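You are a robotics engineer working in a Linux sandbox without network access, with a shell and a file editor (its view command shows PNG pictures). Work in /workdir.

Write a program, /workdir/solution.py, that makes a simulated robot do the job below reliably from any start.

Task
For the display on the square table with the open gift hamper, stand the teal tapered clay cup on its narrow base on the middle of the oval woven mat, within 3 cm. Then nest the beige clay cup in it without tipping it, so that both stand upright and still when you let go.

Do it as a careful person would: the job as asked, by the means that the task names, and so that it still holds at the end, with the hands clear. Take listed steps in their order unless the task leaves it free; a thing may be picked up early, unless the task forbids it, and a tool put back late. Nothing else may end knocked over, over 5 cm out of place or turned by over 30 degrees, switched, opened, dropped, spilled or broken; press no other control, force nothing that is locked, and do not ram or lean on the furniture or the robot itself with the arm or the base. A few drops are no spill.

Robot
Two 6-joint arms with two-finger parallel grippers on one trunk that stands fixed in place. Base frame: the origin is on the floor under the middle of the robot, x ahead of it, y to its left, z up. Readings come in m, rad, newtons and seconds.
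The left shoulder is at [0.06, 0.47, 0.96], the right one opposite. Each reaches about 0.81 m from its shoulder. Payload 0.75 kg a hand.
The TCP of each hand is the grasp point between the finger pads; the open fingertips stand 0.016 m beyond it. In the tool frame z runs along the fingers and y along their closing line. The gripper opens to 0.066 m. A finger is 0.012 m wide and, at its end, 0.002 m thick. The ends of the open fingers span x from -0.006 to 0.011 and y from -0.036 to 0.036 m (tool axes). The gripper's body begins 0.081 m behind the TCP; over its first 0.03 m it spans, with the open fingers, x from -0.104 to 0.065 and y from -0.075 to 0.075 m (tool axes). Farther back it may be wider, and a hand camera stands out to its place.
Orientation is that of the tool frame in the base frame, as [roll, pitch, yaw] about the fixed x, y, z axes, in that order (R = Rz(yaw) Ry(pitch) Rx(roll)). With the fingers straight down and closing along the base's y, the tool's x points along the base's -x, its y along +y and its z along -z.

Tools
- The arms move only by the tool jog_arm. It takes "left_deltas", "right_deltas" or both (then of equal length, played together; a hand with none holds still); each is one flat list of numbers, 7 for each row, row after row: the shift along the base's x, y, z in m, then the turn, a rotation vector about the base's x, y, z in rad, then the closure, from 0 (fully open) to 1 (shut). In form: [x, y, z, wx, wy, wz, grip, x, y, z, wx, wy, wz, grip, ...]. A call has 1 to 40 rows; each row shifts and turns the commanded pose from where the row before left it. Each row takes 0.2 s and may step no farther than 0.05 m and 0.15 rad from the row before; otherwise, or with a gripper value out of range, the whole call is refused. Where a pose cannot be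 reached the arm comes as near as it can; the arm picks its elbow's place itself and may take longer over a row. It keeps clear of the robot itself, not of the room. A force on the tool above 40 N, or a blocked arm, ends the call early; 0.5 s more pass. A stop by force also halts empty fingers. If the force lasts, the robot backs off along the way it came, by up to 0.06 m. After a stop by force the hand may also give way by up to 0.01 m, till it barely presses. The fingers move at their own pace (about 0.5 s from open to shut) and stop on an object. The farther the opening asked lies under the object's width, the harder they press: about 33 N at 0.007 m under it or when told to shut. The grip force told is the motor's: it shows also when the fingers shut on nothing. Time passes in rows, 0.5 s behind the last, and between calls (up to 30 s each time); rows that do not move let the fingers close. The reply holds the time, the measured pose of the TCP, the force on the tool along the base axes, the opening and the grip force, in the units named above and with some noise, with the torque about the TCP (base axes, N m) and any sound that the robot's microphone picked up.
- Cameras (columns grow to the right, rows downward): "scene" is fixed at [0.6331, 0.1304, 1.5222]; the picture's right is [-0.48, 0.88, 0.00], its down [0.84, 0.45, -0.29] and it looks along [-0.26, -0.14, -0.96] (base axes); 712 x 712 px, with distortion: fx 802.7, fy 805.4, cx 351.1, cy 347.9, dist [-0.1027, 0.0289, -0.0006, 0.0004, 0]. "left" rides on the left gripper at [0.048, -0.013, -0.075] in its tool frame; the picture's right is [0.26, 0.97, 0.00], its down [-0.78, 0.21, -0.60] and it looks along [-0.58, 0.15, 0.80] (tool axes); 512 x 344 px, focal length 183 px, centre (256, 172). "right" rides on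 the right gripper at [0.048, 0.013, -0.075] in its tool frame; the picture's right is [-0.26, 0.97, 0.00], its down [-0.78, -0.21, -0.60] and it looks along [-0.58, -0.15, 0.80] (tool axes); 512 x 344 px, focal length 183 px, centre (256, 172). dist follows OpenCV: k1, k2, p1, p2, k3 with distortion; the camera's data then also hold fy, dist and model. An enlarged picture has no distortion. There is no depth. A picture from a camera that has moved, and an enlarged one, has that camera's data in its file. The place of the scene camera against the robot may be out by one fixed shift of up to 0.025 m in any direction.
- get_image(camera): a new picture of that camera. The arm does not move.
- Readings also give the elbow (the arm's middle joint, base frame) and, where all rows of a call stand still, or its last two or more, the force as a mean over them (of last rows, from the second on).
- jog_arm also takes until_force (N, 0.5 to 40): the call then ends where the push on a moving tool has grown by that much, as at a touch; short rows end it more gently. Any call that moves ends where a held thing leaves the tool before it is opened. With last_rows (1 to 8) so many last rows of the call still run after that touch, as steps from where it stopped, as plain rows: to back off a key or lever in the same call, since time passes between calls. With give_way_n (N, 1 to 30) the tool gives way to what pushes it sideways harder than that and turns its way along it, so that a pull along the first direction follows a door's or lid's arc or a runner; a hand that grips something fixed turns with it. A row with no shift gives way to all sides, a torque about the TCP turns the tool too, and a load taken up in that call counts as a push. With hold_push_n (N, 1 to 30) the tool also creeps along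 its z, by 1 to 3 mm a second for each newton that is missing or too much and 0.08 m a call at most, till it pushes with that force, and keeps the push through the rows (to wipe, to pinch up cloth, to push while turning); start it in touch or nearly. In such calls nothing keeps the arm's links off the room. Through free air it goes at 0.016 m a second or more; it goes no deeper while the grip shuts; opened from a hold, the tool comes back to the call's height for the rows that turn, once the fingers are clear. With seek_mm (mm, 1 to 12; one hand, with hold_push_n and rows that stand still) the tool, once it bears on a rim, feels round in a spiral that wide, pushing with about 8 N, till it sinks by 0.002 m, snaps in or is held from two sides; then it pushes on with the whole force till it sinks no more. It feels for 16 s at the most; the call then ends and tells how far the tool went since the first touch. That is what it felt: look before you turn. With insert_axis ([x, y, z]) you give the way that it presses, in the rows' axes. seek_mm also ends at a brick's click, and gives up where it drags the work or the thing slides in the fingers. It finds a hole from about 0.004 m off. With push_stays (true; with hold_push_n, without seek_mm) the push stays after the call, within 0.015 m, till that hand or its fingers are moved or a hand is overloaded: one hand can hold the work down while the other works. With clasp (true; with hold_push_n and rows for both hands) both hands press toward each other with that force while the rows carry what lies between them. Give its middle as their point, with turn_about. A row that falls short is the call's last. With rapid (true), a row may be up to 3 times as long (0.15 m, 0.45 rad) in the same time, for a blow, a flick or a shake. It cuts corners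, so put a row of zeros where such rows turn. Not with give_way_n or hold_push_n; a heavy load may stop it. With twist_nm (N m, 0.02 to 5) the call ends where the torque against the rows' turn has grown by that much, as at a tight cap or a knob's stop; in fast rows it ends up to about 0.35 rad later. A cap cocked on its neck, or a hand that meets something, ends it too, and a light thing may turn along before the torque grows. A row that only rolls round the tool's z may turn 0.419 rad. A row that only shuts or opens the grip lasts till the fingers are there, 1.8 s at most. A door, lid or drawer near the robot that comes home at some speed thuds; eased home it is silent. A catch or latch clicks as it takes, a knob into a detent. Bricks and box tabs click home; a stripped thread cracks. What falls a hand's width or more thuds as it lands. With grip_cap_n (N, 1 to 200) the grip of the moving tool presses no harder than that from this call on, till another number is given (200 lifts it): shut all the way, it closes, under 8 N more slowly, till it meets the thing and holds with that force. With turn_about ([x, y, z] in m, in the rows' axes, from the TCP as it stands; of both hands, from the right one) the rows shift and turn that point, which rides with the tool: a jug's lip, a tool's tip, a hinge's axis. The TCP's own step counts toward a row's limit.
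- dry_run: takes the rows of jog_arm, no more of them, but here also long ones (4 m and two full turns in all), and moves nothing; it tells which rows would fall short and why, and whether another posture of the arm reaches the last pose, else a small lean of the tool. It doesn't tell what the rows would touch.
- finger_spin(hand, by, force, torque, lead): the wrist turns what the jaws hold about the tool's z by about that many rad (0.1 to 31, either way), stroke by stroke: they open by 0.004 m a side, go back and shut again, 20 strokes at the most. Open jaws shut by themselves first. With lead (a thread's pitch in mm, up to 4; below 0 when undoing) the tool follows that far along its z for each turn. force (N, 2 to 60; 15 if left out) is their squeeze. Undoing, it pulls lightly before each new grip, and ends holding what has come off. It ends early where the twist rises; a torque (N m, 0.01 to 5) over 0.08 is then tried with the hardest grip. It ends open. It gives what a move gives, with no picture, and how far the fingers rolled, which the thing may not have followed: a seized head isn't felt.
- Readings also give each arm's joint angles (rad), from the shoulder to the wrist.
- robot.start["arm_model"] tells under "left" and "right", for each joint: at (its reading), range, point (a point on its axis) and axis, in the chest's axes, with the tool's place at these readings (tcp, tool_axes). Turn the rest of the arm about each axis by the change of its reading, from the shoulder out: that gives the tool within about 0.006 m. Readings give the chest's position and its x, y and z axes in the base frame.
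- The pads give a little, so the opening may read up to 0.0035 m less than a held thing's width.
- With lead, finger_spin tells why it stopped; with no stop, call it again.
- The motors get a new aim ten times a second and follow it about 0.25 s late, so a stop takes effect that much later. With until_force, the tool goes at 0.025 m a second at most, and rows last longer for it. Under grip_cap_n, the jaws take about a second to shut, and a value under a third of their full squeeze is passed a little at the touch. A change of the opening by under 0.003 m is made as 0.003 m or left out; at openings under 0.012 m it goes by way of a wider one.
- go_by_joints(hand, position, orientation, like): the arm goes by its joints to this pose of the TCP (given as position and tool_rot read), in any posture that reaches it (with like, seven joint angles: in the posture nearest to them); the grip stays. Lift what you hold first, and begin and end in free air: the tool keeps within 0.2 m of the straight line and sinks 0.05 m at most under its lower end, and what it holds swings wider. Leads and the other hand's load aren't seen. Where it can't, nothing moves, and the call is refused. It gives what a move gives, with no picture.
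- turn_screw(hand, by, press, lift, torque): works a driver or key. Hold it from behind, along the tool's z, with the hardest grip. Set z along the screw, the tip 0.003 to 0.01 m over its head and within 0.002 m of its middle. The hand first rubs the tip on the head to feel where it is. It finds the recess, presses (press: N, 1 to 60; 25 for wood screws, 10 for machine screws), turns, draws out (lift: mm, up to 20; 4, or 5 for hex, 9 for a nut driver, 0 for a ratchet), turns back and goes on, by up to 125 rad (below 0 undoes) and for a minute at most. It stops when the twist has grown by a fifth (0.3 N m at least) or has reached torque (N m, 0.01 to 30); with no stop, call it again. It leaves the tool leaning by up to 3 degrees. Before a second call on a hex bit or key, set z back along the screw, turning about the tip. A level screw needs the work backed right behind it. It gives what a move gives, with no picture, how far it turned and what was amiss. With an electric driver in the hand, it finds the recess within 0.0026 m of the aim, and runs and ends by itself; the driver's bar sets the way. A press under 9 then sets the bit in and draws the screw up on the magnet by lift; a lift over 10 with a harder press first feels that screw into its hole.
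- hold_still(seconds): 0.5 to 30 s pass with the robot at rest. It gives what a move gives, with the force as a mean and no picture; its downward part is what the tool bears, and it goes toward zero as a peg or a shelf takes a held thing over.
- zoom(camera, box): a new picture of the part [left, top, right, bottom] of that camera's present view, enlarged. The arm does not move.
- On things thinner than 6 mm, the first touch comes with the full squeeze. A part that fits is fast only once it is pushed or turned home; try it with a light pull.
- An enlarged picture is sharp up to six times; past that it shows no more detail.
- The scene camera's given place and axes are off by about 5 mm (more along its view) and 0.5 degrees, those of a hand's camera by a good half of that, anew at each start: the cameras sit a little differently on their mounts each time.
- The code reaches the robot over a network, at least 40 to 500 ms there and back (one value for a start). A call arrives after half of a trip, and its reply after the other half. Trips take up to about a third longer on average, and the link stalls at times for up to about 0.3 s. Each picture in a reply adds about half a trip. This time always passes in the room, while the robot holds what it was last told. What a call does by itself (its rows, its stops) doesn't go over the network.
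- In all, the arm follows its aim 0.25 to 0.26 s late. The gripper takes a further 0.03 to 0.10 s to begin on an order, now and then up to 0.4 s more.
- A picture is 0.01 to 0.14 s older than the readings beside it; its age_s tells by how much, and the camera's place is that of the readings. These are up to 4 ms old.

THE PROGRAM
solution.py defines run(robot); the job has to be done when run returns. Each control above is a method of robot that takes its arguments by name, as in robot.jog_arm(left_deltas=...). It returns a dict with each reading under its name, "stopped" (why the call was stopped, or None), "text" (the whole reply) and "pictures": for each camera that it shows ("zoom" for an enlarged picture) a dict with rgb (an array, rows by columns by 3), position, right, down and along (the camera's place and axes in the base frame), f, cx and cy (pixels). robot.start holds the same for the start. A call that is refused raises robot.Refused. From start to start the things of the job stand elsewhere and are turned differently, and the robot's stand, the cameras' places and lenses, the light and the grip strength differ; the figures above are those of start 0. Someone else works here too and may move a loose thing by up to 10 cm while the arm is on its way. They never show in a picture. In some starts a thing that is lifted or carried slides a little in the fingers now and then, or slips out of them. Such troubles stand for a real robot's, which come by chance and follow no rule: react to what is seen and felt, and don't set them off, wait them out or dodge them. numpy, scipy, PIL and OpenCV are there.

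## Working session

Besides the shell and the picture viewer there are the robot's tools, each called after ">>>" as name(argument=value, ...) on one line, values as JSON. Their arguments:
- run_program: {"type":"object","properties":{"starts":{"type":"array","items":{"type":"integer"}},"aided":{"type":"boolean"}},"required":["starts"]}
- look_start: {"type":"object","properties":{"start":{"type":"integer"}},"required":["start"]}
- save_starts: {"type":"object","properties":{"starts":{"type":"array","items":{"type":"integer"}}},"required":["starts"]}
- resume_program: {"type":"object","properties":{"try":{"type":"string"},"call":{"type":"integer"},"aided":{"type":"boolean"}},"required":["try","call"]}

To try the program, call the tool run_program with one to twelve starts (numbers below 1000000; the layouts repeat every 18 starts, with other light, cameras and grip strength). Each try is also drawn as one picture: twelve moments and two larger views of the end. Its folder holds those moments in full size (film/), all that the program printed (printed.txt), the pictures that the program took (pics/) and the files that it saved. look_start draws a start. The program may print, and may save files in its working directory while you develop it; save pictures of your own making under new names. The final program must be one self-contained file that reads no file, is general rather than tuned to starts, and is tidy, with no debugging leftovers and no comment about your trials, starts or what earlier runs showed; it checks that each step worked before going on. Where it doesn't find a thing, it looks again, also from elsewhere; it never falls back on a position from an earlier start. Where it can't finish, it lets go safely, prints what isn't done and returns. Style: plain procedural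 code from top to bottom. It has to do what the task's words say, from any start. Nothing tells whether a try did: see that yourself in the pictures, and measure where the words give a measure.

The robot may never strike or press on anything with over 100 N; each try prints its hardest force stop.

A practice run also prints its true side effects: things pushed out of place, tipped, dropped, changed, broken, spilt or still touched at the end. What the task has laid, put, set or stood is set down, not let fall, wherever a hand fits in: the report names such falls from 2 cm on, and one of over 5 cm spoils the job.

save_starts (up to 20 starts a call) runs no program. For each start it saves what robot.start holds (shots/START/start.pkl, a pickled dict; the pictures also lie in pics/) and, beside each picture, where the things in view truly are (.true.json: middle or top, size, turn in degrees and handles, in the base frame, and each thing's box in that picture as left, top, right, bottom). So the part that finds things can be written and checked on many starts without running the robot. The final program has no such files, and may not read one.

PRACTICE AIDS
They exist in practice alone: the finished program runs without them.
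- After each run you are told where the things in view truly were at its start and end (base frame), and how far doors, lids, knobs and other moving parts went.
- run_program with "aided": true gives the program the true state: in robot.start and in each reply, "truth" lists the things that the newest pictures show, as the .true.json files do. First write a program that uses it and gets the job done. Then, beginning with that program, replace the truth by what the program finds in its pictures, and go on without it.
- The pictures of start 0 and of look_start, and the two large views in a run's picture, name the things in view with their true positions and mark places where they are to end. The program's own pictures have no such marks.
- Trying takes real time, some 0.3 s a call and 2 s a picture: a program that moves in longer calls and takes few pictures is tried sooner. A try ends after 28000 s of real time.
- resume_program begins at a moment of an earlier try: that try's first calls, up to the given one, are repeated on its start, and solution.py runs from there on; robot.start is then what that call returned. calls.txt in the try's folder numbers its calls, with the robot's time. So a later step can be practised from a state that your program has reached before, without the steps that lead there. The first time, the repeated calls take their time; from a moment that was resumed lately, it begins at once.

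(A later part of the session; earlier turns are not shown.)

```bash
cd /workdir && cat src/e_job.py
```

```text
# ---------------------------------------------------------------- looking

def snapshot(job, camera):
    return prepare(dict(job["robot"].get_image(camera=camera)["pictures"][camera], camera=camera))


def enlarged(job, view, around):
    """The enlargement round a place of what a camera has just shown."""
    size = np.array(view["free"].shape[::-1])
    half = min(0.075 * view["f"] / np.linalg.norm(around - view["position"]), size.min() / 2)
    middle = project(view, around).clip(half, size - half)
    box = np.r_[middle - half, middle + half].round().astype(int).tolist()
    picture = job["robot"].zoom(camera=view["camera"], box=box)["pictures"]["zoom"]
    scale = 240 / picture["rgb"].shape[1]
    return prepare({"rgb": cv2.resize(picture["rgb"], None, fx=scale, fy=scale, interpolation=cv2.INTER_AREA),
                    **{key: picture[key] * scale for key in ("f", "cx", "cy")},
                    **{key: view[key] for key in ("position", "right", "down", "along")}})


def place_camera(job, hand, view):
    position, axes = hand_pose(job, hand)
    place, view["right"], view["down"], view["along"] = job["arms"][hand]["mount"] @ axes.T
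    view["position"] = position + place


def look(job, hand, turn_doubt, place_doubt=None, hold=None):
    """A picture of a hand's camera. It puts the hand's skew right and, given a doubt, its shift."""
    arm, things = job["arms"][hand], job["things"]
    view = snapshot(job, hand)
    place_camera(job, hand, view)
    hide_fingers(view, *hand_pose(job, hand), job["reading"][hand + "_grip_width"])
    around = dict(view, free=view["free"].copy())
    if hold:
        hide(around, cup_body(in_room(hold, *hand_pose(job, hand))))
    plain = dict(around, free=around["free"].copy())
    for cup in job["cups"].values():
        hide(plain, cup_body(cup))
    if "mat" in things:
        hide(plain, placed(things["mat"], ring(1, 0, 24) * [*MAT_HALF, 0]))
    lines = straight_lines(plain)
    directions = np.vstack([UP] + [turned(turn * UP).T[:2] for turn in job["turns"].values()])
    turn, support = find_turn_error(lines, directions, max(turn_doubt, 0.02))
    turn *= (support > 30) / (1 + 0.02 / max(support, 30) / turn_doubt ** 2)
    if place_doubt and things:
        doubt = np.array([turn_doubt] * 3 + [place_doubt, place_doubt, 0.0005 if hold else 0.004])
        turn, shift = find_place_error(lines, directions, outlines(around, things, job["cups"]), turn, doubt)
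        arm["shift"] = (arm["shift"] + shift).clip([-0.06, -0.06, -0.016], [0.06, 0.06, 0.016])
        arm["doubt"] = TRAVEL_DOUBT
    arm["skew"] = turned(turn) @ arm["skew"]
    place_camera(job, hand, view)
    return view


def standing_height(job, place):
    """The height of the rim of a cup that stands at a place, on the mat or beside it."""
    on_mat = (np.r_[place[:2] - job["things"]["mat"][:2], 0] @ turned(job["things"]["mat"][2] * UP))[:2]
    return TABLE_TOP + CUP_HEIGHT + MAT_THICK * (np.linalg.norm(on_mat / (np.array(MAT_HALF) + 0.01)) < 1)


def rim_at(view, cup, height):
    """Where a cup's rim would be at another height, to look the same to a camera."""
    return on_plane(view, project(view, cup["rim"]), height)[0]


def find_cup(job, view, colour):
    """The upright cup of a colour, anywhere on the table in a picture."""
    places = table_places(view, TABLE_TOP + CUP_HEIGHT + 0.015, 0.003, job["things"]["hamper"])
    for place, _ in round_places(view, likeness(view, colour), RIM_RADIUS - 0.001, places, 2):
        cup = spot_cup(enlarged(job, view, place), colour, upright(place), "mapping")
        if cup:
            return upright(rim_at(view, cup, standing_height(job, cup["rim"])))
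    return None


def add_to_map(job, view):
    """Search a picture for what the map lacks; all things are sought anew in the scene camera's."""
    things, cups = job["things"], job["cups"]
    for name, find in (("hamper", find_hamper), ("mat", find_mat), ("carton", find_carton), ("holder", find_holder)):
        if view["camera"] == "scene" or name not in things:
            pose = find(view, things.get("hamper"))
            things.update({} if pose is None else {name: pose})
        if name == "hamper" and name in things:
            hide_hamper(view, things[name])
            job["turns"][name] = things[name][2]
    if "hamper" not in things or "mat" not in things:
        return
    if view["camera"] == "scene":
        job["turns"]["room"] = find_room_turn(view, things["mat"])
    if "holder" in things:
        hide(view, placed(things["holder"], ring(HOLDER_RADIUS, 0.015, 24)))
    for colour in {"teal", "beige"} - set(cups):
        cup = find_cup(job, view, colour)
        cups.update({colour: cup} if cup else {})
    if "beige" in cups and job["teal at"] is not None:
        inner = rim_at(view, cups["beige"], job["teal at"][2] + CAUGHT_RISE)
        if level_distance(inner, cups["teal"]["rim"] if "teal" in cups else job["teal at"]) < 0.04:
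            cups.update(beige=upright(inner, SEAT_RISE), teal=upright(inner - CAUGHT_RISE * UP))
    if "teal" in cups:
        job["teal at"] = cups["teal"]["rim"]


def unmapped(job):
    return [name for name in THING_COLOURS if name not in job["things"] and name not in job["cups"]]


def survey(job):
    """Map the table from the scene camera, and from the hands' cameras where that misses something."""
    for hand in HANDS:
        park(job, hand)
    job.update(working=None, cups={})
    job["things"].pop("mat", None)
    add_to_map(job, snapshot(job, "scene"))
    for hand in HANDS:
        for lookout in LOOKOUTS:
            if unmapped(job) and travel(job, hand, *high_pose(job["arms"][hand], *lookout)):
                add_to_map(job, look(job, hand, *job["arms"][hand]["doubt"]))
        park(job, hand)


def side_pose(job, hand, place):
    """The pose near a hand's parking place from which its camera best shows a place from the side, and its cost."""
    arm = job["arms"][hand]
    inward = -np.sign(arm["shoulder"][1]) * np.linspace(0.7, PARK[0], 4)
    turns = np.linspace(-1.8, 1.8, 13)
    stances = lattice(inward, [PARK[1]], [1.06, 1.12], turns, np.linspace(0.4, 1.6, 7), turns)
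    positions, axes = pose_of(arm, stances)
    cameras = arm["mount"] @ np.swapaxes(axes, 1, 2)
    sight = place - positions - cameras[:, 0]
    right, down, along = np.einsum("nij,nj->in", cameras[:, 1:], unit(sight))
    sharpness = level_distance(sight, 0) / (sight ** 2).sum(1)
    gap = hand_room(obstacles(job, [place + 1]), arm, positions, axes, FULL_OPENING)
    cost = (strain(gap - 0.02, ease(arm, positions, axes)) + 20 * (right ** 2 + (down + 0.33) ** 2) + BARRED * (along < 0.8)
            + 0.2 * (stances[:, 3] ** 2 + stances[:, 5] ** 2) - sharpness + BARRED * (level_distance(sight, 0) < -sight[:, 2]))
    k = np.argmin(cost)
    return cost[k], hand, positions[k], axes[k]


def measure_nest(job):
    """How far the beige rim stands over the teal one and how the cup leans, by one hand's camera or, in doubt, by both."""
    cup, rises, axes = job["cups"]["beige"], [], []
    for cost, hand, *pose in sorted(side_pose(job, hand, cup["rim"]) for hand in HANDS):
        if cost < BARRED / 2 and travel(job, hand, *pose):
            view = enlarged(job, look(job, hand, *job["arms"][hand]["doubt"]), cup["rim"] - 0.03 * UP)
            inner = spot_cup(view, "beige", cup, "nested")
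            rise = inner and nest_rise(view, inner)
            if rise:
                rises.append(rise)
                axes.append(inner["axis"])
        park(job, hand)
        if rises and abs(np.mean(rises) - CAUGHT_RISE) > 0.0025:
            break
    return (np.mean(rises), unit(np.mean(axes, 0))) if rises else (None, None)


# ---------------------------------------------------------------- handling a cup
# A hold is a cup in the tool's axes.

def in_hand(cup, position, axes):
    return dict(cup, rim=(cup["rim"] - position) @ axes, axis=cup["axis"] @ axes)


def in_room(hold, position, axes):
    return dict(hold, rim=position + axes @ hold["rim"], axis=axes @ hold["axis"])


def bearing(hold, rim, axes):
    """The pose nearest to some axes at which the held cup is upright with its rim at a place."""
    axes = turned(righting(axes @ hold["axis"])) @ axes
    return rim - axes @ hold["rim"], axes


def holding(job, hand):
    return job["arms"][hand]["closure"] == 1 and job["reading"][hand + "_grip_width"] > 0.0012


def approach(job, colour, *goal):
    """Plan, go over the cup and find out where the hand truly is; then plan again with that."""
    plan = plan_move(job, colour, *goal)
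    for _ in range(3):
        if plan is None:
            break
        hand, grip = plan["hand"], plan["grip"]
        position, axes = pinch_on(job["cups"][colour], grip)
        job["arms"][hand]["closure"] = 1 - OPENING / FULL_OPENING
        if not (park(job, HANDS[hand == "left"]) and travel(job, hand, overhead(job["arms"][hand], position, axes), axes)):
            return None
        look(job, hand, *job["arms"][hand]["doubt"])
        job["working"] = hand
        plan, planned = plan_move(job, colour, *goal), plan
        if plan and plan["hand"] == hand and plan["grip"] == grip:
            return plan
    return plan and planned


def come_down(job, hand, colour, grip):
    """Bring the open fingers down round a cup's wall, in stages. The cup, or None where it isn't or doesn't stay as mapped."""
    cup = mapped = job["cups"][colour]
    for height, leeway in ((HOVER, 0.018), (0.058, 0.009), (0.034, 0.007), (0.005, 0.007)):
        position, axes = pinch_on(cup, grip)
        if not settle(job, hand, position + height * UP, axes, 0.002 + 0.06 * height, 0.012 + 0.2 * height):
            return None
        view = look(job, hand, 0.025, 0.01) if height == HOVER else look(job, hand, 0.012)
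        seen = spot_cup(view, colour, cup, "standing" if height > 0.05 else "near")
        if seen is None or level_distance(rim_at(view, seen, cup["rim"][2]), cup["rim"]) > leeway:
            return None
        cup = dict(cup, rim=seen["rim"], axis=seen["axis"] if seen["axis"][2] < np.cos(0.08) else UP)
    lower = (mapped["rim"] - cup["rim"]) * UP
    job["arms"][hand]["shift"] = job["arms"][hand]["shift"] + lower
    return dict(cup, rim=cup["rim"] + lower)


def pinch_at(job, hand, position, axes):
    """Shut the fingers, at a pose, on the wall that they stand round. False where they hold nothing."""
    if settle(job, hand, position, axes):
        set_fingers(job, hand, 0.0)
    return holding(job, hand)


def check_hold(job, hand, colour, hold, turn_doubt=0.012, place_doubt=None):
    """How the cup now sits in the fingers, or None where it is out of them; and the picture round it."""
    if not holding(job, hand):
        return None, None
    view = look(job, hand, turn_doubt, place_doubt, hold)
    position, axes = hand_pose(job, hand)
    guess, heading = in_room(hold, position, axes), np.arctan2(-axes[0, 1], axes[1, 1])
    cup = spot_cup(view, colour, guess, "held", heading) or spot_cup(view, colour, guess, "slid", heading) or guess
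    hide(view, cup_body(cup))
    return in_hand(cup, position, axes), view


def carry(job, hand, colour, hold, way, turns):
    """Take the cup along a way, in stretches that make up for the arm's sag and any slide. The hold, and whether it got there."""
    far = level_distance(way[0], way[-1]) > 0.06
    for first, last in ((0, 1), (1, 5), (5, 6), (6, 9)):
        poses = [bearing(hold, rim, axes) for rim, axes in zip(way[first:last], turns[first:last])]
        arrived = jog(job, hand, poses, 0.02) and settle(job, hand, *poses[-1], 0.005)
        hold, _ = check_hold(job, hand, colour, hold, 0.025, 0.008 if last == 9 and far else None)
        if hold is None or not arrived:
            return hold, False
    return hold, True


def set_down(job, hand, hold, rim, axes):
    """Lower the held cup over a place of its rim till it bears on something. False where that is well above it."""
    position, axes = bearing(hold, rim, axes)
    friction = FRICTION
    for height in (0.018, 0.009):
        settle(job, hand, position + height * UP, axes, 0.003)
        friction = max(friction, job["reading"][hand + "_contact_force"][2])
    sink_to_touch(job, hand, 0.0012, min(TOUCH + friction - job["reading"][hand + "_contact_force"][2], 25))
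    return hand_pose(job, hand)[0][2] < position[2] + 0.014


def let_go(job, hand):
    """Open the fingers round the wall and rise straight out of the cup."""
    position, axes = hand_pose(job, hand)
    if job["arms"][hand]["closure"] == 1:
        set_fingers(job, hand, LOOSE)
    settle(job, hand, position + 0.05 * UP, axes, 0.012, 0.015)
    set_fingers(job, hand, OPENING)


def find_under(job, hand, hold, axes):
    """The hold, and the teal cup as seen past the held one from the nearby places that show most of its rim."""
    teal, arm = job["cups"]["teal"], job["arms"][hand]
    hold, view = check_hold(job, hand, "beige", hold)
    if hold is None:
        return None, None
    here = in_room(hold, *hand_pose(job, hand))["rim"]
    rims = teal["rim"] + lattice(*[np.linspace(-0.05, 0.05, 11)] * 2, [OVER_RIM + 0.02])
    shown = sample(view["free"], project(view, (teal["rim"] + here - rims)[:, None] + ring(RIM_RADIUS, 0, 36))).mean(1)
    positions, axes = bearing(hold, rims, axes)
    columns, all_axes = obstacles(job, [teal["rim"]]), np.broadcast_to(axes, (len(rims), 3, 3))
    gap = np.minimum(hand_room(columns, arm, positions, all_axes, 0.0), cup_room(columns, rims))
    cost = 0.1 * strain(gap, ease(arm, positions, all_axes)) + 6 * level_distance(rims, teal["rim"]) - 2 * shown.clip(max=0.6)
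    for _ in range(2):
        k = np.argmin(cost)
        settle(job, hand, positions[k], axes, 0.005)
        hold, view = check_hold(job, hand, "beige", hold)
        seen = hold and spot_cup(view, "teal", teal, "under")
        if seen or hold is None:
            break
        cost += level_distance(rims, rims[k]) < 0.025
    return hold, seen


def lower_in(job, hand, hold, teal, axes):
    """Lower the held beige cup into the teal one, whose rim is at a place. The hold, and whether it went in."""
    settle(job, hand, *bearing(hold, teal + TURNING_RISE * UP, axes), 0.003, push=TOUCH + FRICTION)
    hold, _ = check_hold(job, hand, "beige", hold, 0.005)
    if hold is None:
        return None, False
    creep(job, hand, *bearing(hold, teal + ENTRY_RISE * UP, axes))
    if np.linalg.norm(in_room(hold, *hand_pose(job, hand))["rim"] - teal - ENTRY_RISE * UP) > 0.012:
        return hold, False
    jog(job, hand, [bearing(hold, teal + RELEASE_RISE * UP, axes)], 0.003)
    return hold, True


def seated(rise, axis):
    return rise < CAUGHT_RISE and axis[2] > np.cos(MOST_LEAN)


def release(job, hand, teal):
    """Open the fingers a little. The beige cup where it is then seen to be caught high or to lean, else None."""
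    set_fingers(job, hand, LOOSE)
    cup = spot_cup(look(job, hand, 0.005), "beige", upright(teal + CAUGHT_RISE * UP, SEAT_RISE), "released")
    return cup if cup and not seated(cup["rim"][2] - teal[2] - 0.001, cup["axis"]) else None


def fresh_turn(job, hand, hold, teal, axes, tried):
    """The turn of the held cup about the teal one's axis that is least like those tried and that the hand has room for."""
    arm, turns = job["arms"][hand], np.radians(np.arange(-27, 28, 3))
    all_axes = turned(turns[:, None] * UP) @ axes
    positions = teal + ENTRY_RISE * UP - all_axes @ hold["rim"]
    gap = hand_room(obstacles(job, [teal]), arm, positions, all_axes, LOOSE)
    sameness = np.cos(CUP_SIDES * (turns[:, None] - tried)).max(1)
    return turns[np.argmin(strain(gap, ease(arm, positions, all_axes)) + 4 * sameness + abs(turns - tried[-1]))]


def free_caught(job, hand, cup, hold, height):
    """Take the beige cup again as it was held, ease it up, turn it and let it slide in, till it is seated.

    The open fingers stand round its wall; the teal rim is at the height. Each try aims back toward
    where the teal cup first stood, so that it doesn't wander.
    """
    axes, tried, waists = hand_pose(job, hand)[1], [0.0], []
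    while cup and len(tried) < 7:
        waists.append(cup["rim"] - CAUGHT_RISE * cup["axis"])
        now = hand_pose(job, hand)[1]
        teal = np.r_[waists[-1][:2] + (waists[0] - waists[-1])[:2].clip(-0.006, 0.006) / 2, height]
        position = waists[-1] - now @ (hold["rim"] - CAUGHT_RISE * hold["axis"])
        creep(job, hand, position, now)
        if not pinch_at(job, hand, position, now):
            return
        creep(job, hand, *bearing(hold, teal + TURNING_RISE * UP, now))
        tried.append(fresh_turn(job, hand, hold, teal, axes, tried))
        hold, _ = lower_in(job, hand, hold, teal, turned(tried[-1] * UP) @ axes)
        cup = hold and release(job, hand, teal)


def put_back(job, hand, colour, hold, plan):
    """Take a held cup back along its way and stand it where it was."""
    here = in_room(hold, *hand_pose(job, hand))["rim"]
    steps = np.linspace(np.argmin(np.linalg.norm(plan["way"] - here, axis=1)), 0, 9).round().astype(int)
    way = np.vstack([[*here[:2], plan["way"][steps[0], 2]], plan["way"][steps[1:]]])
    hold, _ = carry(job, hand, colour, hold, way, plan["axes"][steps])
    if hold:
        set_down(job, hand, hold, plan["start"], plan["axes"][0])


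def fetch(job, colour, plan):
    """Take a cup and carry it along its way. The hold, and whether it got there."""
    hand, mapped = plan["hand"], job["cups"][colour]["rim"]
    cup = come_down(job, hand, colour, plan["grip"])
    if cup is None or not pinch_at(job, hand, *pinch_on(cup, plan["grip"])):
        job["arms"][hand]["failed"].append(pinch(mapped, *plan["grip"])[1])
        job["arms"][hand]["doubt"] = FIRST_DOUBT
        return None, False
    hold = in_hand(dict(cup, shown=CUP_HEIGHT), *hand_pose(job, hand))
    del job["cups"][colour]
    plan["start"] = cup["rim"]
    plan["way"] += (cup["rim"] - mapped) * (1 - level_distance(plan["way"], mapped)[:, None] / 0.08).clip(0)
    if cup["shown"] < CUP_HEIGHT:
        creep(job, hand, *bearing(hold, cup["rim"] + LIFT * UP, plan["axes"][0]))
    return carry(job, hand, colour, hold, plan["way"], plan["axes"])


# ---------------------------------------------------------------- the job

def stand_cup(job, colour, end):
    """Stand a cup with its rim at a place; failing that, put it back."""
    plan = approach(job, colour, end, LIFT)
    if plan:
        hold, arrived = fetch(job, colour, plan)
        if hold and not (arrived and set_down(job, plan["hand"], hold, end, plan["axes"][-1])):
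            put_back(job, plan["hand"], colour, hold, plan)
        let_go(job, plan["hand"])


def nest_cup(job):
    """Nest the beige cup in the teal one; failing that, put it back."""
    plan = approach(job, "beige", job["cups"]["teal"]["rim"] + ENTRY_RISE * UP, OVER_RIM - ENTRY_RISE)
    if plan is None:
        return
    hand, axes = plan["hand"], plan["axes"][-1]
    hold, arrived = fetch(job, "beige", plan)
    if arrived:
        hold, teal = find_under(job, hand, hold, axes)
        arrived = teal and settle(job, hand, *bearing(hold, teal["rim"] + OVER_RIM * UP, axes), 0.003)
    if arrived:
        hold, arrived = lower_in(job, hand, hold, teal["rim"], axes)
    if arrived:
        free_caught(job, hand, release(job, hand, teal["rim"]), hold, teal["rim"][2])
    elif hold:
        put_back(job, hand, "beige", hold, plan)
    let_go(job, hand)


def reseat_cup(job):
    """Go back to a nested cup that is caught or leans, and let it slide in anew."""
    plan = approach(job, "beige", job["cups"]["beige"]["rim"], LIFT)
    if plan:
        cup = come_down(job, plan["hand"], "beige", plan["grip"])
        if cup:
            hold = in_hand(dict(cup, shown=CUP_HEIGHT), *pinch_on(cup, plan["grip"]))
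            free_caught(job, plan["hand"], cup, hold, job["cups"]["teal"]["rim"][2])
        let_go(job, plan["hand"])


def work(job):
    """Look at the table and do the next thing that it lacks, till it is right. Tells what isn't done."""
    lacking, aside, misses, reseats = None, None, 0, 0
    for _ in range(16):
        survey(job)
        if unmapped(job):
            lacking = "the cups are not nested on the mat; not found standing on the table: " + ", ".join(unmapped(job))
            misses += 1
            if misses > 2:
                break
            continue
        teal, beige = job["cups"]["teal"]["rim"], job["cups"]["beige"]["rim"]
        middle = np.r_[job["things"]["mat"][:2], TABLE_TOP + MAT_THICK + CUP_HEIGHT]
        nested = level_distance(teal, beige) < 0.01
        aside = beige if aside is None else aside
        if level_distance(teal, middle) > (0.026 if nested else 0.014):
            lacking = "the teal cup is not on the middle of the mat"
            if nested or level_distance(beige, middle) < 0.09:
                stand_cup(job, "beige", aside)
            else:
                stand_cup(job, "teal", middle)
        elif not nested:
            lacking = "the beige cup is not nested in the teal one"
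            nest_cup(job)
        else:
            rise, axis = measure_nest(job)
            if rise is None:
                return "the cups are nested, but it could not be seen how deep"
            if seated(rise, axis):
                return None
            lacking = "the beige cup is in the teal one, but " + ("leans" if rise < CAUGHT_RISE else "is not fully seated")
            if reseats == 4:
                break
            reseats += 1
            job["cups"]["beige"] = dict(upright(teal + rise * UP, SEAT_RISE), axis=axis)
            reseat_cup(job)
    return lacking


def give_up(job):
    """Lower what a hand still holds till it bears on something, and let go."""
    for hand in HANDS:
        if holding(job, hand):
            sink_to_touch(job, hand, 0.006, TOUCH + FRICTION)
            let_go(job, hand)


def run(robot):
    job = {"robot": robot, "reading": robot.start, "things": {}, "cups": {}, "turns": {}, "teal at": None,
           "working": None, "arms": {hand: describe_arm(robot.start, hand) for hand in HANDS}}
    try:
        lacking = work(job)
    except robot.Refused as refusal:
        lacking = f"the cups are not known to be nested on the mat, as a call was refused: {refusal}"
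        give_up(job)
    print("Not done: " + lacking if lacking else "Done: the cups stand nested on the middle of the mat.")
```

```bash
cd /workdir && sed -n 30,125p src/b_see.py && bash dev/build.sh dev/shim.py && python -c "import ast;ast.parse(open('solution.py').read())" && rm -rf src_020 && cp -r src src_020
```

```text
    return map_coordinates(field, [pixels[..., 1], pixels[..., 0]], order=1)


def blurred(field, sigma):
    return cv2.GaussianBlur(field.astype(np.float32), (0, 0), sigma)


def hide(view, points):
    """Leave out the part of a picture that the convex body of these points covers."""
    hull = cv2.convexHull(project(view, points).round().astype(np.int32))
    cv2.fillConvexPoly(view["free"], hull, 0.0)
    cv2.polylines(view["free"], [hull], True, 0.0, 5)


def prepare(picture):
    """A picture with its colour ratios, its edges at two scales and a mask of what may be used."""
    view = dict(picture)
    rgb = np.asarray(picture["rgb"], np.float32)
    soft = blurred(rgb, 1.0) + 4
    view["ratios"] = np.log(soft[..., :2] / soft[..., 1:])
    view["bright"] = soft.mean(2)
    view["free"] = np.ones(rgb.shape[:2], np.float32)
    view["edges"] = []
    for sigma in (2.0, 0.9):
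        lifted = blurred(np.sqrt(rgb / 255), sigma)
        gx, gy = np.gradient(lifted, axis=1), np.gradient(lifted, axis=0)
        size = np.sqrt((gx * gx + gy * gy).sum(2)) + 1e-6
        scale = size * (np.sqrt(blurred(size * size, 3 * sigma)) + 0.012 / sigma)
        view["edges"].append(((gy * gy - gx * gx).sum(2) / scale, -2 * (gx * gy).sum(2) / scale))
    return view


def likeness(view, colour):
    """Per pixel, from 0 to 1, how well it matches a colour."""
    middle, spread = COLOURS[colour]
    off = (((view["ratios"] - middle) / spread) ** 2).sum(2)
    return view["free"] / (1 + off ** 3)


def edge_match(view, scale, starts, ends):
    """How strongly the picture shows an edge along each short line in space."""
    a, b = project(view, starts), project(view, ends)
    middle, (dx, dy) = (a + b) / 2, np.moveaxis(unit(b - a), -1, 0)
    even, odd = view["edges"][scale]
    match = sample(even, middle) * (dx * dx - dy * dy) + sample(odd, middle) * 2 * dx * dy
    return match * sample(view["free"], middle)


# ---------------------------------------------------------------- cups in pictures
# A cup is a dict: "rim" is the middle of its top, "axis" points from its base to there,
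# and "shown" is how far down its wall can be seen.

def upright(rim, shown=CUP_HEIGHT):
    return {"rim": np.array(rim, float), "axis": UP, "shown": shown}


def cup_points(cup, local):
    return cup["rim"] + local @ turned(righting(cup["axis"]))


def cup_body(cup, count=24):
    return cup_points(cup, np.vstack([ring(*section, count) for section in CUP_WALL + (CUP_LIP, CUP_MOUTH)]))


def cup_lines(view, cup):
    """The lines of a cup that a camera sees, from the middle of its rim: starts, ends and weights."""
    eye = (view["position"] - cup["rim"]) @ turned(righting(cup["axis"])).T

    def through(points, radius, height):
        crossing = points + (eye - points) * (height - points[:, 2:]) / (eye[2] - points[:, 2:])
        return np.linalg.norm(crossing[:, :2], axis=1) < radius

    mouth, lip, floor = ring(*CUP_MOUTH, 56), ring(*CUP_LIP, 56), ring(*CUP_FLOOR, 24)
    parts = [(loop[seen], np.roll(loop, -1, 0)[seen], weight) for loop, seen, weight in (
        (mouth, np.ones(56, bool), 1.0), (lip, ~through(lip, CUP_MOUTH[0] + 0.0005, 0), 1.0),
        (floor, through(floor, CUP_MOUTH[0] - 0.002, 0), 0.5))]
    body = np.vstack([ring(*section, 36) for section in CUP_WALL])
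    hull = body[cv2.convexHull(project(view, cup_points(cup, body)).astype(np.float32), returnPoints=False)[:, 0]]
    for a, b in zip(hull, np.roll(hull, -1, 0)):
        steps = np.linspace(a, b, 2 + int(np.linalg.norm(b - a) / 0.005))
        middles = (steps[1:] + steps[:-1]) / 2
        seen = ~through(middles, RIM_RADIUS + 0.001, CUP_LIP[1]) & (middles[:, 2] > -cup["shown"] - 0.001)
        parts.append((steps[:-1][seen], steps[1:][seen], 1.0))
    starts, ends = (cup_points(cup, np.vstack([part[k] for part in parts])) - cup["rim"] for k in (0, 1))
    weights = np.concatenate([np.full(len(a), weight) for a, _, weight in parts])
    return starts, ends, weights / weights.sum()


def fit_cup(view, tint, guess, doubt, heading, start):
    """Fit a cup's lines to a picture, from a start for its rim.

    doubt tells how far off the guess may be: along axes turned by the heading, and in tilt about the level two.
    """
    axes = turned(heading * UP).T
    found = np.r_[axes @ (start - guess["rim"]), 0, 0]
```

>>> run_program(starts=[112,113,114,115,116,117,118,119,120,121,125,129])

```text
start 112: the program ran to its end; ended at 132 s after 103 calls; force stops 0; side effects: none; picture: runs/020_start112/film.png
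truly, at the start (base frame, m): clay cup middle [0.597, 0.158, 0.661], turned 55.0 degrees; oval woven mat middle [0.465, -0.015, 0.623], turned -135.0 degrees; clay cup middle [0.498, -0.202, 0.661], turned -127.0 degrees; agarbatti stick middle [0.416, -0.103, 0.712], turned -135.0 degrees; incense holder middle [0.409, -0.11, 0.641], turned -135.0 degrees; incense box middle [0.574, -0.256, 0.737], turned -143.0 degrees; snack jar middle [0.637, -0.128, 0.726], turned -146.0 degrees; snack jar middle [0.653, -0.002, 0.718], turned -162.0 degrees; snack jar middle [0.667, 0.075, 0.717], turned -170.0 degrees; spice jar middle [0.693, -0.082, 0.725], turned -154.0 degrees
truly, at the end (base frame, m): clay cup middle [0.475, -0.024, 0.667], turned 44.0 degrees; oval woven mat middle [0.465, -0.015, 0.623], turned -135.0 degrees; clay cup middle [0.475, -0.024, 0.702], turned 152.0 degrees; agarbatti stick middle [0.416, -0.103, 0.712], turned -135.0 degrees; incense holder middle [0.409, -0.11, 0.641], turned -135.0 degrees
Done: the cups stand nested on the middle of the mat.
S teal:l28 d+5 S beige:r21 in34 rel33/1° S rise 33.5/1.4° | 132s 103 calls cpu 33

start 113: the program ran to its end; ended at 506 s after 477 calls; force stops 0; side effects: none; picture: runs/020_start113/film.png
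truly, at the start (base frame, m): clay cup middle [0.59, 0.189, 0.661], turned -27.0 degrees; oval woven mat middle [0.452, -0.002, 0.623], turned -135.0 degrees; clay cup middle [0.497, -0.18, 0.661], turned 27.0 degrees; agarbatti stick middle [0.402, -0.09, 0.712], turned -135.0 degrees; incense box middle [0.561, -0.243, 0.737], turned -143.0 degrees; snack jar middle [0.623, -0.115, 0.726], turned -146.0 degrees; incense holder middle [0.396, -0.096, 0.641], turned -135.0 degrees; spice jar middle [0.679, -0.068, 0.725], turned -154.0 degrees; snack jar middle [0.64, 0.011, 0.718], turned -162.0 degrees; incense box middle [0.708, -0.013, 0.756], turned -115.0 degrees; snack jar middle [0.654, 0.088, 0.717], turned -170.0 degrees; hamper insert middle [0.666, -0.025, 0.654], turned -102.0 degrees; hamper lid middle [0.781, -0.049, 0.763], turned -102.0 degrees
truly, at the end (base frame, m): clay cup middle [0.472, -0.01, 0.667], turned -69.0 degrees; oval woven mat middle [0.452, -0.002, 0.623], turned -135.0 degrees; clay cup middle [0.472, -0.01, 0.702], turned 39.0 degrees; agarbatti stick middle [0.402, -0.09, 0.712], turned -135.0 degrees; incense holder middle [0.396, -0.096, 0.641], turned -135.0 degrees
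Done: the cups stand nested on the middle of the mat.
S teal:l28 d+1 S beige:r21 lost S beige:r-7 in44 rel42/3° in42 rel40/3° S rise 40.5/2.6° rise 41.5/2.5° beige:l21 in44 rel44/2° in43 rel42/2° in40 rel39/2° S rise 35.5/6.0° beige:l21 in47 rel45/3° in44 rel44/1° in44 rel43/5° in44 rel43/2° in39 rel33/1° S rise 33.0/1.4° | 506s 477 calls cpu 67

start 114: the program ran to its end; ended at 282 s after 161 calls; force stops 1, the hardest at 40 N; side effects: none; picture: runs/020_start114/film.png
truly, at the start (base frame, m): clay cup middle [0.3, 0.709, 0.661], turned -90.0 degrees; oval woven mat middle [0.318, 0.487, 0.623], turned -90.0 degrees; clay cup middle [0.468, 0.373, 0.661], turned 66.0 degrees; agarbatti stick middle [0.345, 0.39, 0.712], turned -90.0 degrees; incense holder middle [0.345, 0.381, 0.641], turned -90.0 degrees; incense box middle [0.565, 0.394, 0.737], turned -98.0 degrees; snack jar middle [0.519, 0.528, 0.726], turned -101.0 degrees; snack jar middle [0.441, 0.629, 0.718], turned -117.0 degrees; spice jar middle [0.526, 0.601, 0.725], turned -109.0 degrees; snack jar middle [0.397, 0.694, 0.717], turned -125.0 degrees; incense box middle [0.507, 0.66, 0.756], turned -70.0 degrees; hamper insert middle [0.485, 0.622, 0.654], turned -57.0 degrees; snack jar middle [0.467, 0.715, 0.736], turned -133.0 degrees; hamper box middle [0.508, 0.637, 0.672], turned -57.0 degrees
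truly, at the end (base frame, m): clay cup middle [0.317, 0.488, 0.667], turned -129.0 degrees; oval woven mat middle [0.319, 0.487, 0.623], turned -90.0 degrees; clay cup middle [0.317, 0.488, 0.702], turned 87.0 degrees; agarbatti stick middle [0.345, 0.39, 0.712], turned -90.0 degrees; incense holder middle [0.345, 0.381, 0.641], turned -90.0 degrees
Done: the cups stand nested on the middle of the mat.
S teal:l28 lost S #35 no-teal-near teal:l35 lost S teal:l-21 d-1 S beige:l14 #125!stopped in row 4 (left hand): the force on the too in44 rel47/4° in38 rel36/2° S rise 33.5/1.9° | 282s 161 calls cpu 50

start 115: the program ran to its end; ended at 175 s after 106 calls; force stops 0; side effects: none; picture: runs/020_start115/film.png
truly, at the start (base frame, m): clay cup middle [0.573, 0.219, 0.661], turned -135.0 degrees; oval woven mat middle [0.428, 0.049, 0.623], turned -135.0 degrees; clay cup middle [0.473, -0.135, 0.661], turned 128.0 degrees; agarbatti stick middle [0.379, -0.038, 0.712], turned -135.0 degrees; incense box middle [0.537, -0.191, 0.737], turned -143.0 degrees; snack jar middle [0.6, -0.063, 0.726], turned -146.0 degrees; incense holder middle [0.373, -0.045, 0.641], turned -135.0 degrees; snack jar middle [0.631, 0.14, 0.717], turned -170.0 degrees; spice jar middle [0.656, -0.017, 0.725], turned -154.0 degrees; snack jar middle [0.616, 0.063, 0.718], turned -162.0 degrees; incense box middle [0.685, 0.038, 0.756], turned -115.0 degrees; snack jar middle [0.695, 0.106, 0.736], turned -178.0 degrees; hamper lid middle [0.758, 0.002, 0.763], turned -102.0 degrees; hamper insert middle [0.643, 0.027, 0.654], turned -102.0 degrees; hamper box middle [0.669, 0.021, 0.672], turned -102.0 degrees
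truly, at the end (base frame, m): clay cup middle [0.432, 0.054, 0.667], turned -138.0 degrees; oval woven mat middle [0.429, 0.05, 0.623], turned -135.0 degrees; clay cup middle [0.432, 0.054, 0.702], turned 114.0 degrees; agarbatti stick middle [0.379, -0.038, 0.712], turned -135.0 degrees
Done: the cups stand nested on the middle of the mat.
S teal:l21 d+5 S beige:r14 in36 rel35/0° S rise 33.5/1.4° | 175s 106 calls cpu 33

start 116: the program ran to its end; ended at 294 s after 250 calls; force stops 0; side effects: none; picture: runs/020_start116/film.png
truly, at the start (base frame, m): clay cup middle [0.597, 0.167, 0.661], turned -135.0 degrees; oval woven mat middle [0.453, -0.003, 0.623], turned -135.0 degrees; clay cup middle [0.49, -0.189, 0.661], turned -66.0 degrees; agarbatti stick middle [0.403, -0.09, 0.712], turned -135.0 degrees; incense box middle [0.561, -0.243, 0.737], turned -143.0 degrees; incense holder middle [0.397, -0.097, 0.641], turned -135.0 degrees; snack jar middle [0.624, -0.115, 0.726], turned -146.0 degrees; spice jar middle [0.68, -0.069, 0.725], turned -154.0 degrees; snack jar middle [0.641, 0.011, 0.718], turned -162.0 degrees; incense box middle [0.709, -0.014, 0.756], turned -115.0 degrees; snack jar middle [0.655, 0.088, 0.717], turned -170.0 degrees; hamper insert middle [0.667, -0.025, 0.654], turned -102.0 degrees; hamper box middle [0.693, -0.031, 0.672], turned -102.0 degrees; hamper lid middle [0.782, -0.05, 0.763], turned -102.0 degrees; snack jar middle [0.719, 0.053, 0.736], turned -178.0 degrees
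truly, at the end (base frame, m): clay cup middle [0.466, 0.0, 0.667], turned -140.0 degrees; oval woven mat middle [0.453, -0.003, 0.623], turned -135.0 degrees; clay cup middle [0.466, 0.0, 0.704], turned -104.0 degrees; agarbatti stick middle [0.403, -0.091, 0.712], turned -135.0 degrees; incense holder middle [0.397, -0.097, 0.641], turned -135.0 degrees
Done: the cups stand nested on the middle of the mat.
S teal:l28 d+0 S beige:r21 lost S beige:r21 in43 rel42/4° #124 slide-6 in38 rel38/6° in40 rel34/7° in43 rel43/2° in40 rel33/5° S rise 35.5/5.3° | 294s 250 calls cpu 45

start 117: the program ran to its end; ended at 187 s after 134 calls; force stops 0; side effects: none; picture: runs/020_start117/film.png
truly, at the start (base frame, m): clay cup middle [0.621, 0.222, 0.661], turned 128.0 degrees; oval woven mat middle [0.468, 0.018, 0.623], turned -135.0 degrees; clay cup middle [0.511, -0.187, 0.661], turned -135.0 degrees; agarbatti stick middle [0.419, -0.069, 0.712], turned -135.0 degrees; incense box middle [0.577, -0.222, 0.737], turned -143.0 degrees; incense holder middle [0.412, -0.076, 0.641], turned -135.0 degrees; snack jar middle [0.67, 0.109, 0.717], turned -170.0 degrees; snack jar middle [0.639, -0.094, 0.726], turned -146.0 degrees; snack jar middle [0.656, 0.032, 0.718], turned -162.0 degrees; snack jar middle [0.735, 0.075, 0.736], turned -178.0 degrees
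truly, at the end (base frame, m): clay cup middle [0.47, 0.022, 0.667], turned 110.0 degrees; oval woven mat middle [0.468, 0.019, 0.623], turned -135.0 degrees; clay cup middle [0.47, 0.022, 0.701], turned -106.0 degrees; agarbatti stick middle [0.419, -0.069, 0.712], turned -135.0 degrees
Done: the cups stand nested on the middle of the mat.
S teal:l21 d+6 S beige:r-14 in47 rel45/3° in40 rel34/2° S rise 33.5/0.8° | 187s 134 calls cpu 34

start 118: the program ran to its end; ended at 291 s after 275 calls; force stops 0; side effects: none; picture: runs/020_start118/film.png
truly, at the start (base frame, m): clay cup middle [0.599, 0.204, 0.661], turned 128.0 degrees; oval woven mat middle [0.465, 0.015, 0.623], turned -135.0 degrees; clay cup middle [0.511, -0.162, 0.661], turned -29.0 degrees; agarbatti stick middle [0.415, -0.073, 0.712], turned -135.0 degrees; incense box middle [0.573, -0.226, 0.737], turned -143.0 degrees; snack jar middle [0.667, 0.105, 0.717], turned -170.0 degrees; incense holder middle [0.409, -0.079, 0.641], turned -135.0 degrees; snack jar middle [0.653, 0.028, 0.718], turned -162.0 degrees; snack jar middle [0.636, -0.098, 0.726], turned -146.0 degrees; snack jar middle [0.731, 0.071, 0.736], turned -178.0 degrees; incense box middle [0.721, 0.004, 0.756], turned -115.0 degrees; spice jar middle [0.692, -0.052, 0.725], turned -154.0 degrees
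truly, at the end (base frame, m): clay cup middle [0.473, 0.022, 0.667], turned 128.0 degrees; oval woven mat middle [0.464, 0.015, 0.623], turned -135.0 degrees; clay cup middle [0.473, 0.022, 0.702], turned 20.0 degrees; agarbatti stick middle [0.415, -0.073, 0.712], turned -135.0 degrees
Done: the cups stand nested on the middle of the mat.
S teal:l28 d+1 S beige:r21 lost S beige:r28 in44 rel43/4° in40 rel44/9° #149 slide+6 in44 rel43/3° in44 rel45/3° in43 rel43/3° in37 rel34/1° S rise 33.5/1.3° | 291s 275 calls cpu 47

start 119: the program ran to its end; ended at 250 s after 229 calls; force stops 0; side effects: none; picture: runs/020_start119/film.png
truly, at the start (base frame, m): clay cup middle [0.61, 0.206, 0.661], turned 59.0 degrees; oval woven mat middle [0.465, 0.015, 0.623], turned -135.0 degrees; clay cup middle [0.484, -0.179, 0.661], turned 150.0 degrees; agarbatti stick middle [0.415, -0.073, 0.712], turned -135.0 degrees; incense box middle [0.573, -0.225, 0.737], turned -143.0 degrees; incense holder middle [0.409, -0.079, 0.641], turned -135.0 degrees; snack jar middle [0.667, 0.105, 0.717], turned -170.0 degrees; snack jar middle [0.636, -0.098, 0.726], turned -146.0 degrees; snack jar middle [0.653, 0.029, 0.718], turned -162.0 degrees; snack jar middle [0.731, 0.071, 0.736], turned -178.0 degrees; incense box middle [0.721, 0.004, 0.756], turned -115.0 degrees
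truly, at the end (base frame, m): clay cup middle [0.466, 0.017, 0.667], turned 86.0 degrees; oval woven mat middle [0.464, 0.015, 0.623], turned -135.0 degrees; clay cup middle [0.466, 0.017, 0.701], turned 86.0 degrees; agarbatti stick middle [0.415, -0.073, 0.712], turned -135.0 degrees
Done: the cups stand nested on the middle of the mat.
S teal:l21 d+1 S beige:r28 in44 rel43/3° in43 rel42/2° in49 rel45/2° in42 rel34/0° S rise 33.5/0.4° | 250s 229 calls cpu 36

start 120: the program ran to its end; ended at 178 s after 102 calls; force stops 0; side effects: none; picture: runs/020_start120/film.png
truly, at the start (base frame, m): clay cup middle [0.571, 0.192, 0.661], turned -135.0 degrees; oval woven mat middle [0.427, 0.023, 0.623], turned -135.0 degrees; clay cup middle [0.453, -0.169, 0.661], turned -130.0 degrees; agarbatti stick middle [0.378, -0.065, 0.712], turned -135.0 degrees; incense box middle [0.536, -0.218, 0.737], turned -143.0 degrees; snack jar middle [0.629, 0.113, 0.717], turned -170.0 degrees; snack jar middle [0.598, -0.09, 0.726], turned -146.0 degrees; snack jar middle [0.615, 0.036, 0.718], turned -162.0 degrees; incense holder middle [0.371, -0.071, 0.641], turned -135.0 degrees; snack jar middle [0.694, 0.079, 0.736], turned -178.0 degrees; spice jar middle [0.654, -0.044, 0.725], turned -154.0 degrees; incense box middle [0.683, 0.012, 0.756], turned -115.0 degrees; hamper insert middle [0.641, 0.0, 0.654], turned -102.0 degrees; hamper lid middle [0.756, -0.024, 0.763], turned -102.0 degrees; hamper box middle [0.668, -0.006, 0.672], turned -102.0 degrees
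truly, at the end (base frame, m): clay cup middle [0.434, 0.026, 0.667], turned -136.0 degrees; oval woven mat middle [0.427, 0.023, 0.623], turned -135.0 degrees; clay cup middle [0.434, 0.026, 0.703], turned -136.0 degrees; agarbatti stick middle [0.378, -0.065, 0.712], turned -135.0 degrees
Done: the cups stand nested on the middle of the mat.
S teal:l21 d+5 S beige:r14 in37 rel35/2° S rise 34.5/3.2° | 177s 102 calls cpu 30

start 121: the program ran to its end; ended at 264 s after 193 calls; force stops 0; side effects: none; picture: runs/020_start121/film.png
truly, at the start (base frame, m): clay cup middle [0.579, 0.226, 0.661], turned -135.0 degrees; oval woven mat middle [0.435, 0.056, 0.623], turned -135.0 degrees; clay cup middle [0.45, -0.146, 0.661], turned 124.0 degrees; agarbatti stick middle [0.385, -0.032, 0.712], turned -135.0 degrees; incense box middle [0.544, -0.185, 0.737], turned -143.0 degrees; incense holder middle [0.379, -0.038, 0.641], turned -135.0 degrees; snack jar middle [0.606, -0.057, 0.726], turned -146.0 degrees; snack jar middle [0.637, 0.146, 0.717], turned -170.0 degrees; snack jar middle [0.623, 0.069, 0.718], turned -162.0 degrees; spice jar middle [0.662, -0.011, 0.725], turned -154.0 degrees; snack jar middle [0.701, 0.112, 0.736], turned -178.0 degrees; incense box middle [0.691, 0.045, 0.756], turned -115.0 degrees
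truly, at the end (base frame, m): clay cup middle [0.445, 0.05, 0.667], turned -138.0 degrees; oval woven mat middle [0.435, 0.056, 0.623], turned -135.0 degrees; clay cup middle [0.445, 0.05, 0.702], turned 42.0 degrees; agarbatti stick middle [0.386, -0.032, 0.712], turned -135.0 degrees; incense holder middle [0.379, -0.038, 0.641], turned -135.0 degrees
Done: the cups stand nested on the middle of the mat.
S teal:l14 d+0 S beige:r28 in40 rel39/4° S rise 41.0/4.4° rise 41.0/4.3° beige:l14 #144 slide+8 in47 rel49/5° in40 rel40/2° S rise 33.5/1.3° | 264s 193 calls cpu 42

start 125: the program ran to its end; ended at 182 s after 126 calls; force stops 0; side effects: none; picture: runs/020_start125/film.png
truly, at the start (base frame, m): clay cup middle [0.625, 0.205, 0.661], turned 30.0 degrees; oval woven mat middle [0.496, 0.024, 0.623], turned -135.0 degrees; clay cup middle [0.528, -0.16, 0.661], turned 33.0 degrees; agarbatti stick middle [0.447, -0.064, 0.712], turned -135.0 degrees; incense box middle [0.605, -0.216, 0.737], turned -143.0 degrees; incense holder middle [0.441, -0.07, 0.641], turned -135.0 degrees; snack jar middle [0.699, 0.114, 0.717], turned -170.0 degrees; snack jar middle [0.668, -0.089, 0.726], turned -146.0 degrees; snack jar middle [0.684, 0.038, 0.718], turned -162.0 degrees
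truly, at the end (base frame, m): clay cup middle [0.496, 0.018, 0.667], turned -3.0 degrees; oval woven mat middle [0.496, 0.024, 0.623], turned -135.0 degrees; clay cup middle [0.496, 0.018, 0.701], turned 69.0 degrees; agarbatti stick middle [0.447, -0.064, 0.712], turned -135.0 degrees
Done: the cups stand nested on the middle of the mat.
S teal:l28 #29 slide-10 d+10 S beige:r28 lost S beige:r28 in35 rel33/0° S rise 35.0/1.1° | 182s 126 calls cpu 39

start 129: the program ran to its end; ended at 151 s after 99 calls; force stops 0; side effects: none; picture: runs/020_start129/film.png
truly, at the start (base frame, m): clay cup middle [0.54, -0.492, 0.661], turned -180.0 degrees; oval woven mat middle [0.318, -0.51, 0.623], turned 180.0 degrees; clay cup middle [0.203, -0.674, 0.661], turned 9.0 degrees; agarbatti stick middle [0.221, -0.537, 0.712], turned -180.0 degrees; incense holder middle [0.212, -0.537, 0.641], turned 180.0 degrees; snack jar middle [0.46, -0.633, 0.718], turned 153.0 degrees; snack jar middle [0.525, -0.589, 0.717], turned 145.0 degrees; snack jar middle [0.359, -0.711, 0.726], turned 169.0 degrees
truly, at the end (base frame, m): clay cup middle [0.321, -0.507, 0.667], turned 137.0 degrees; oval woven mat middle [0.318, -0.51, 0.623], turned 180.0 degrees; clay cup middle [0.321, -0.507, 0.703], turned 65.0 degrees; agarbatti stick middle [0.221, -0.537, 0.712], turned 180.0 degrees
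Done: the cups stand nested on the middle of the mat.
S teal:r21 d-6 S beige:r-14 in37 rel34/2° S rise 35.0/2.9° | 151s 99 calls cpu 29
```

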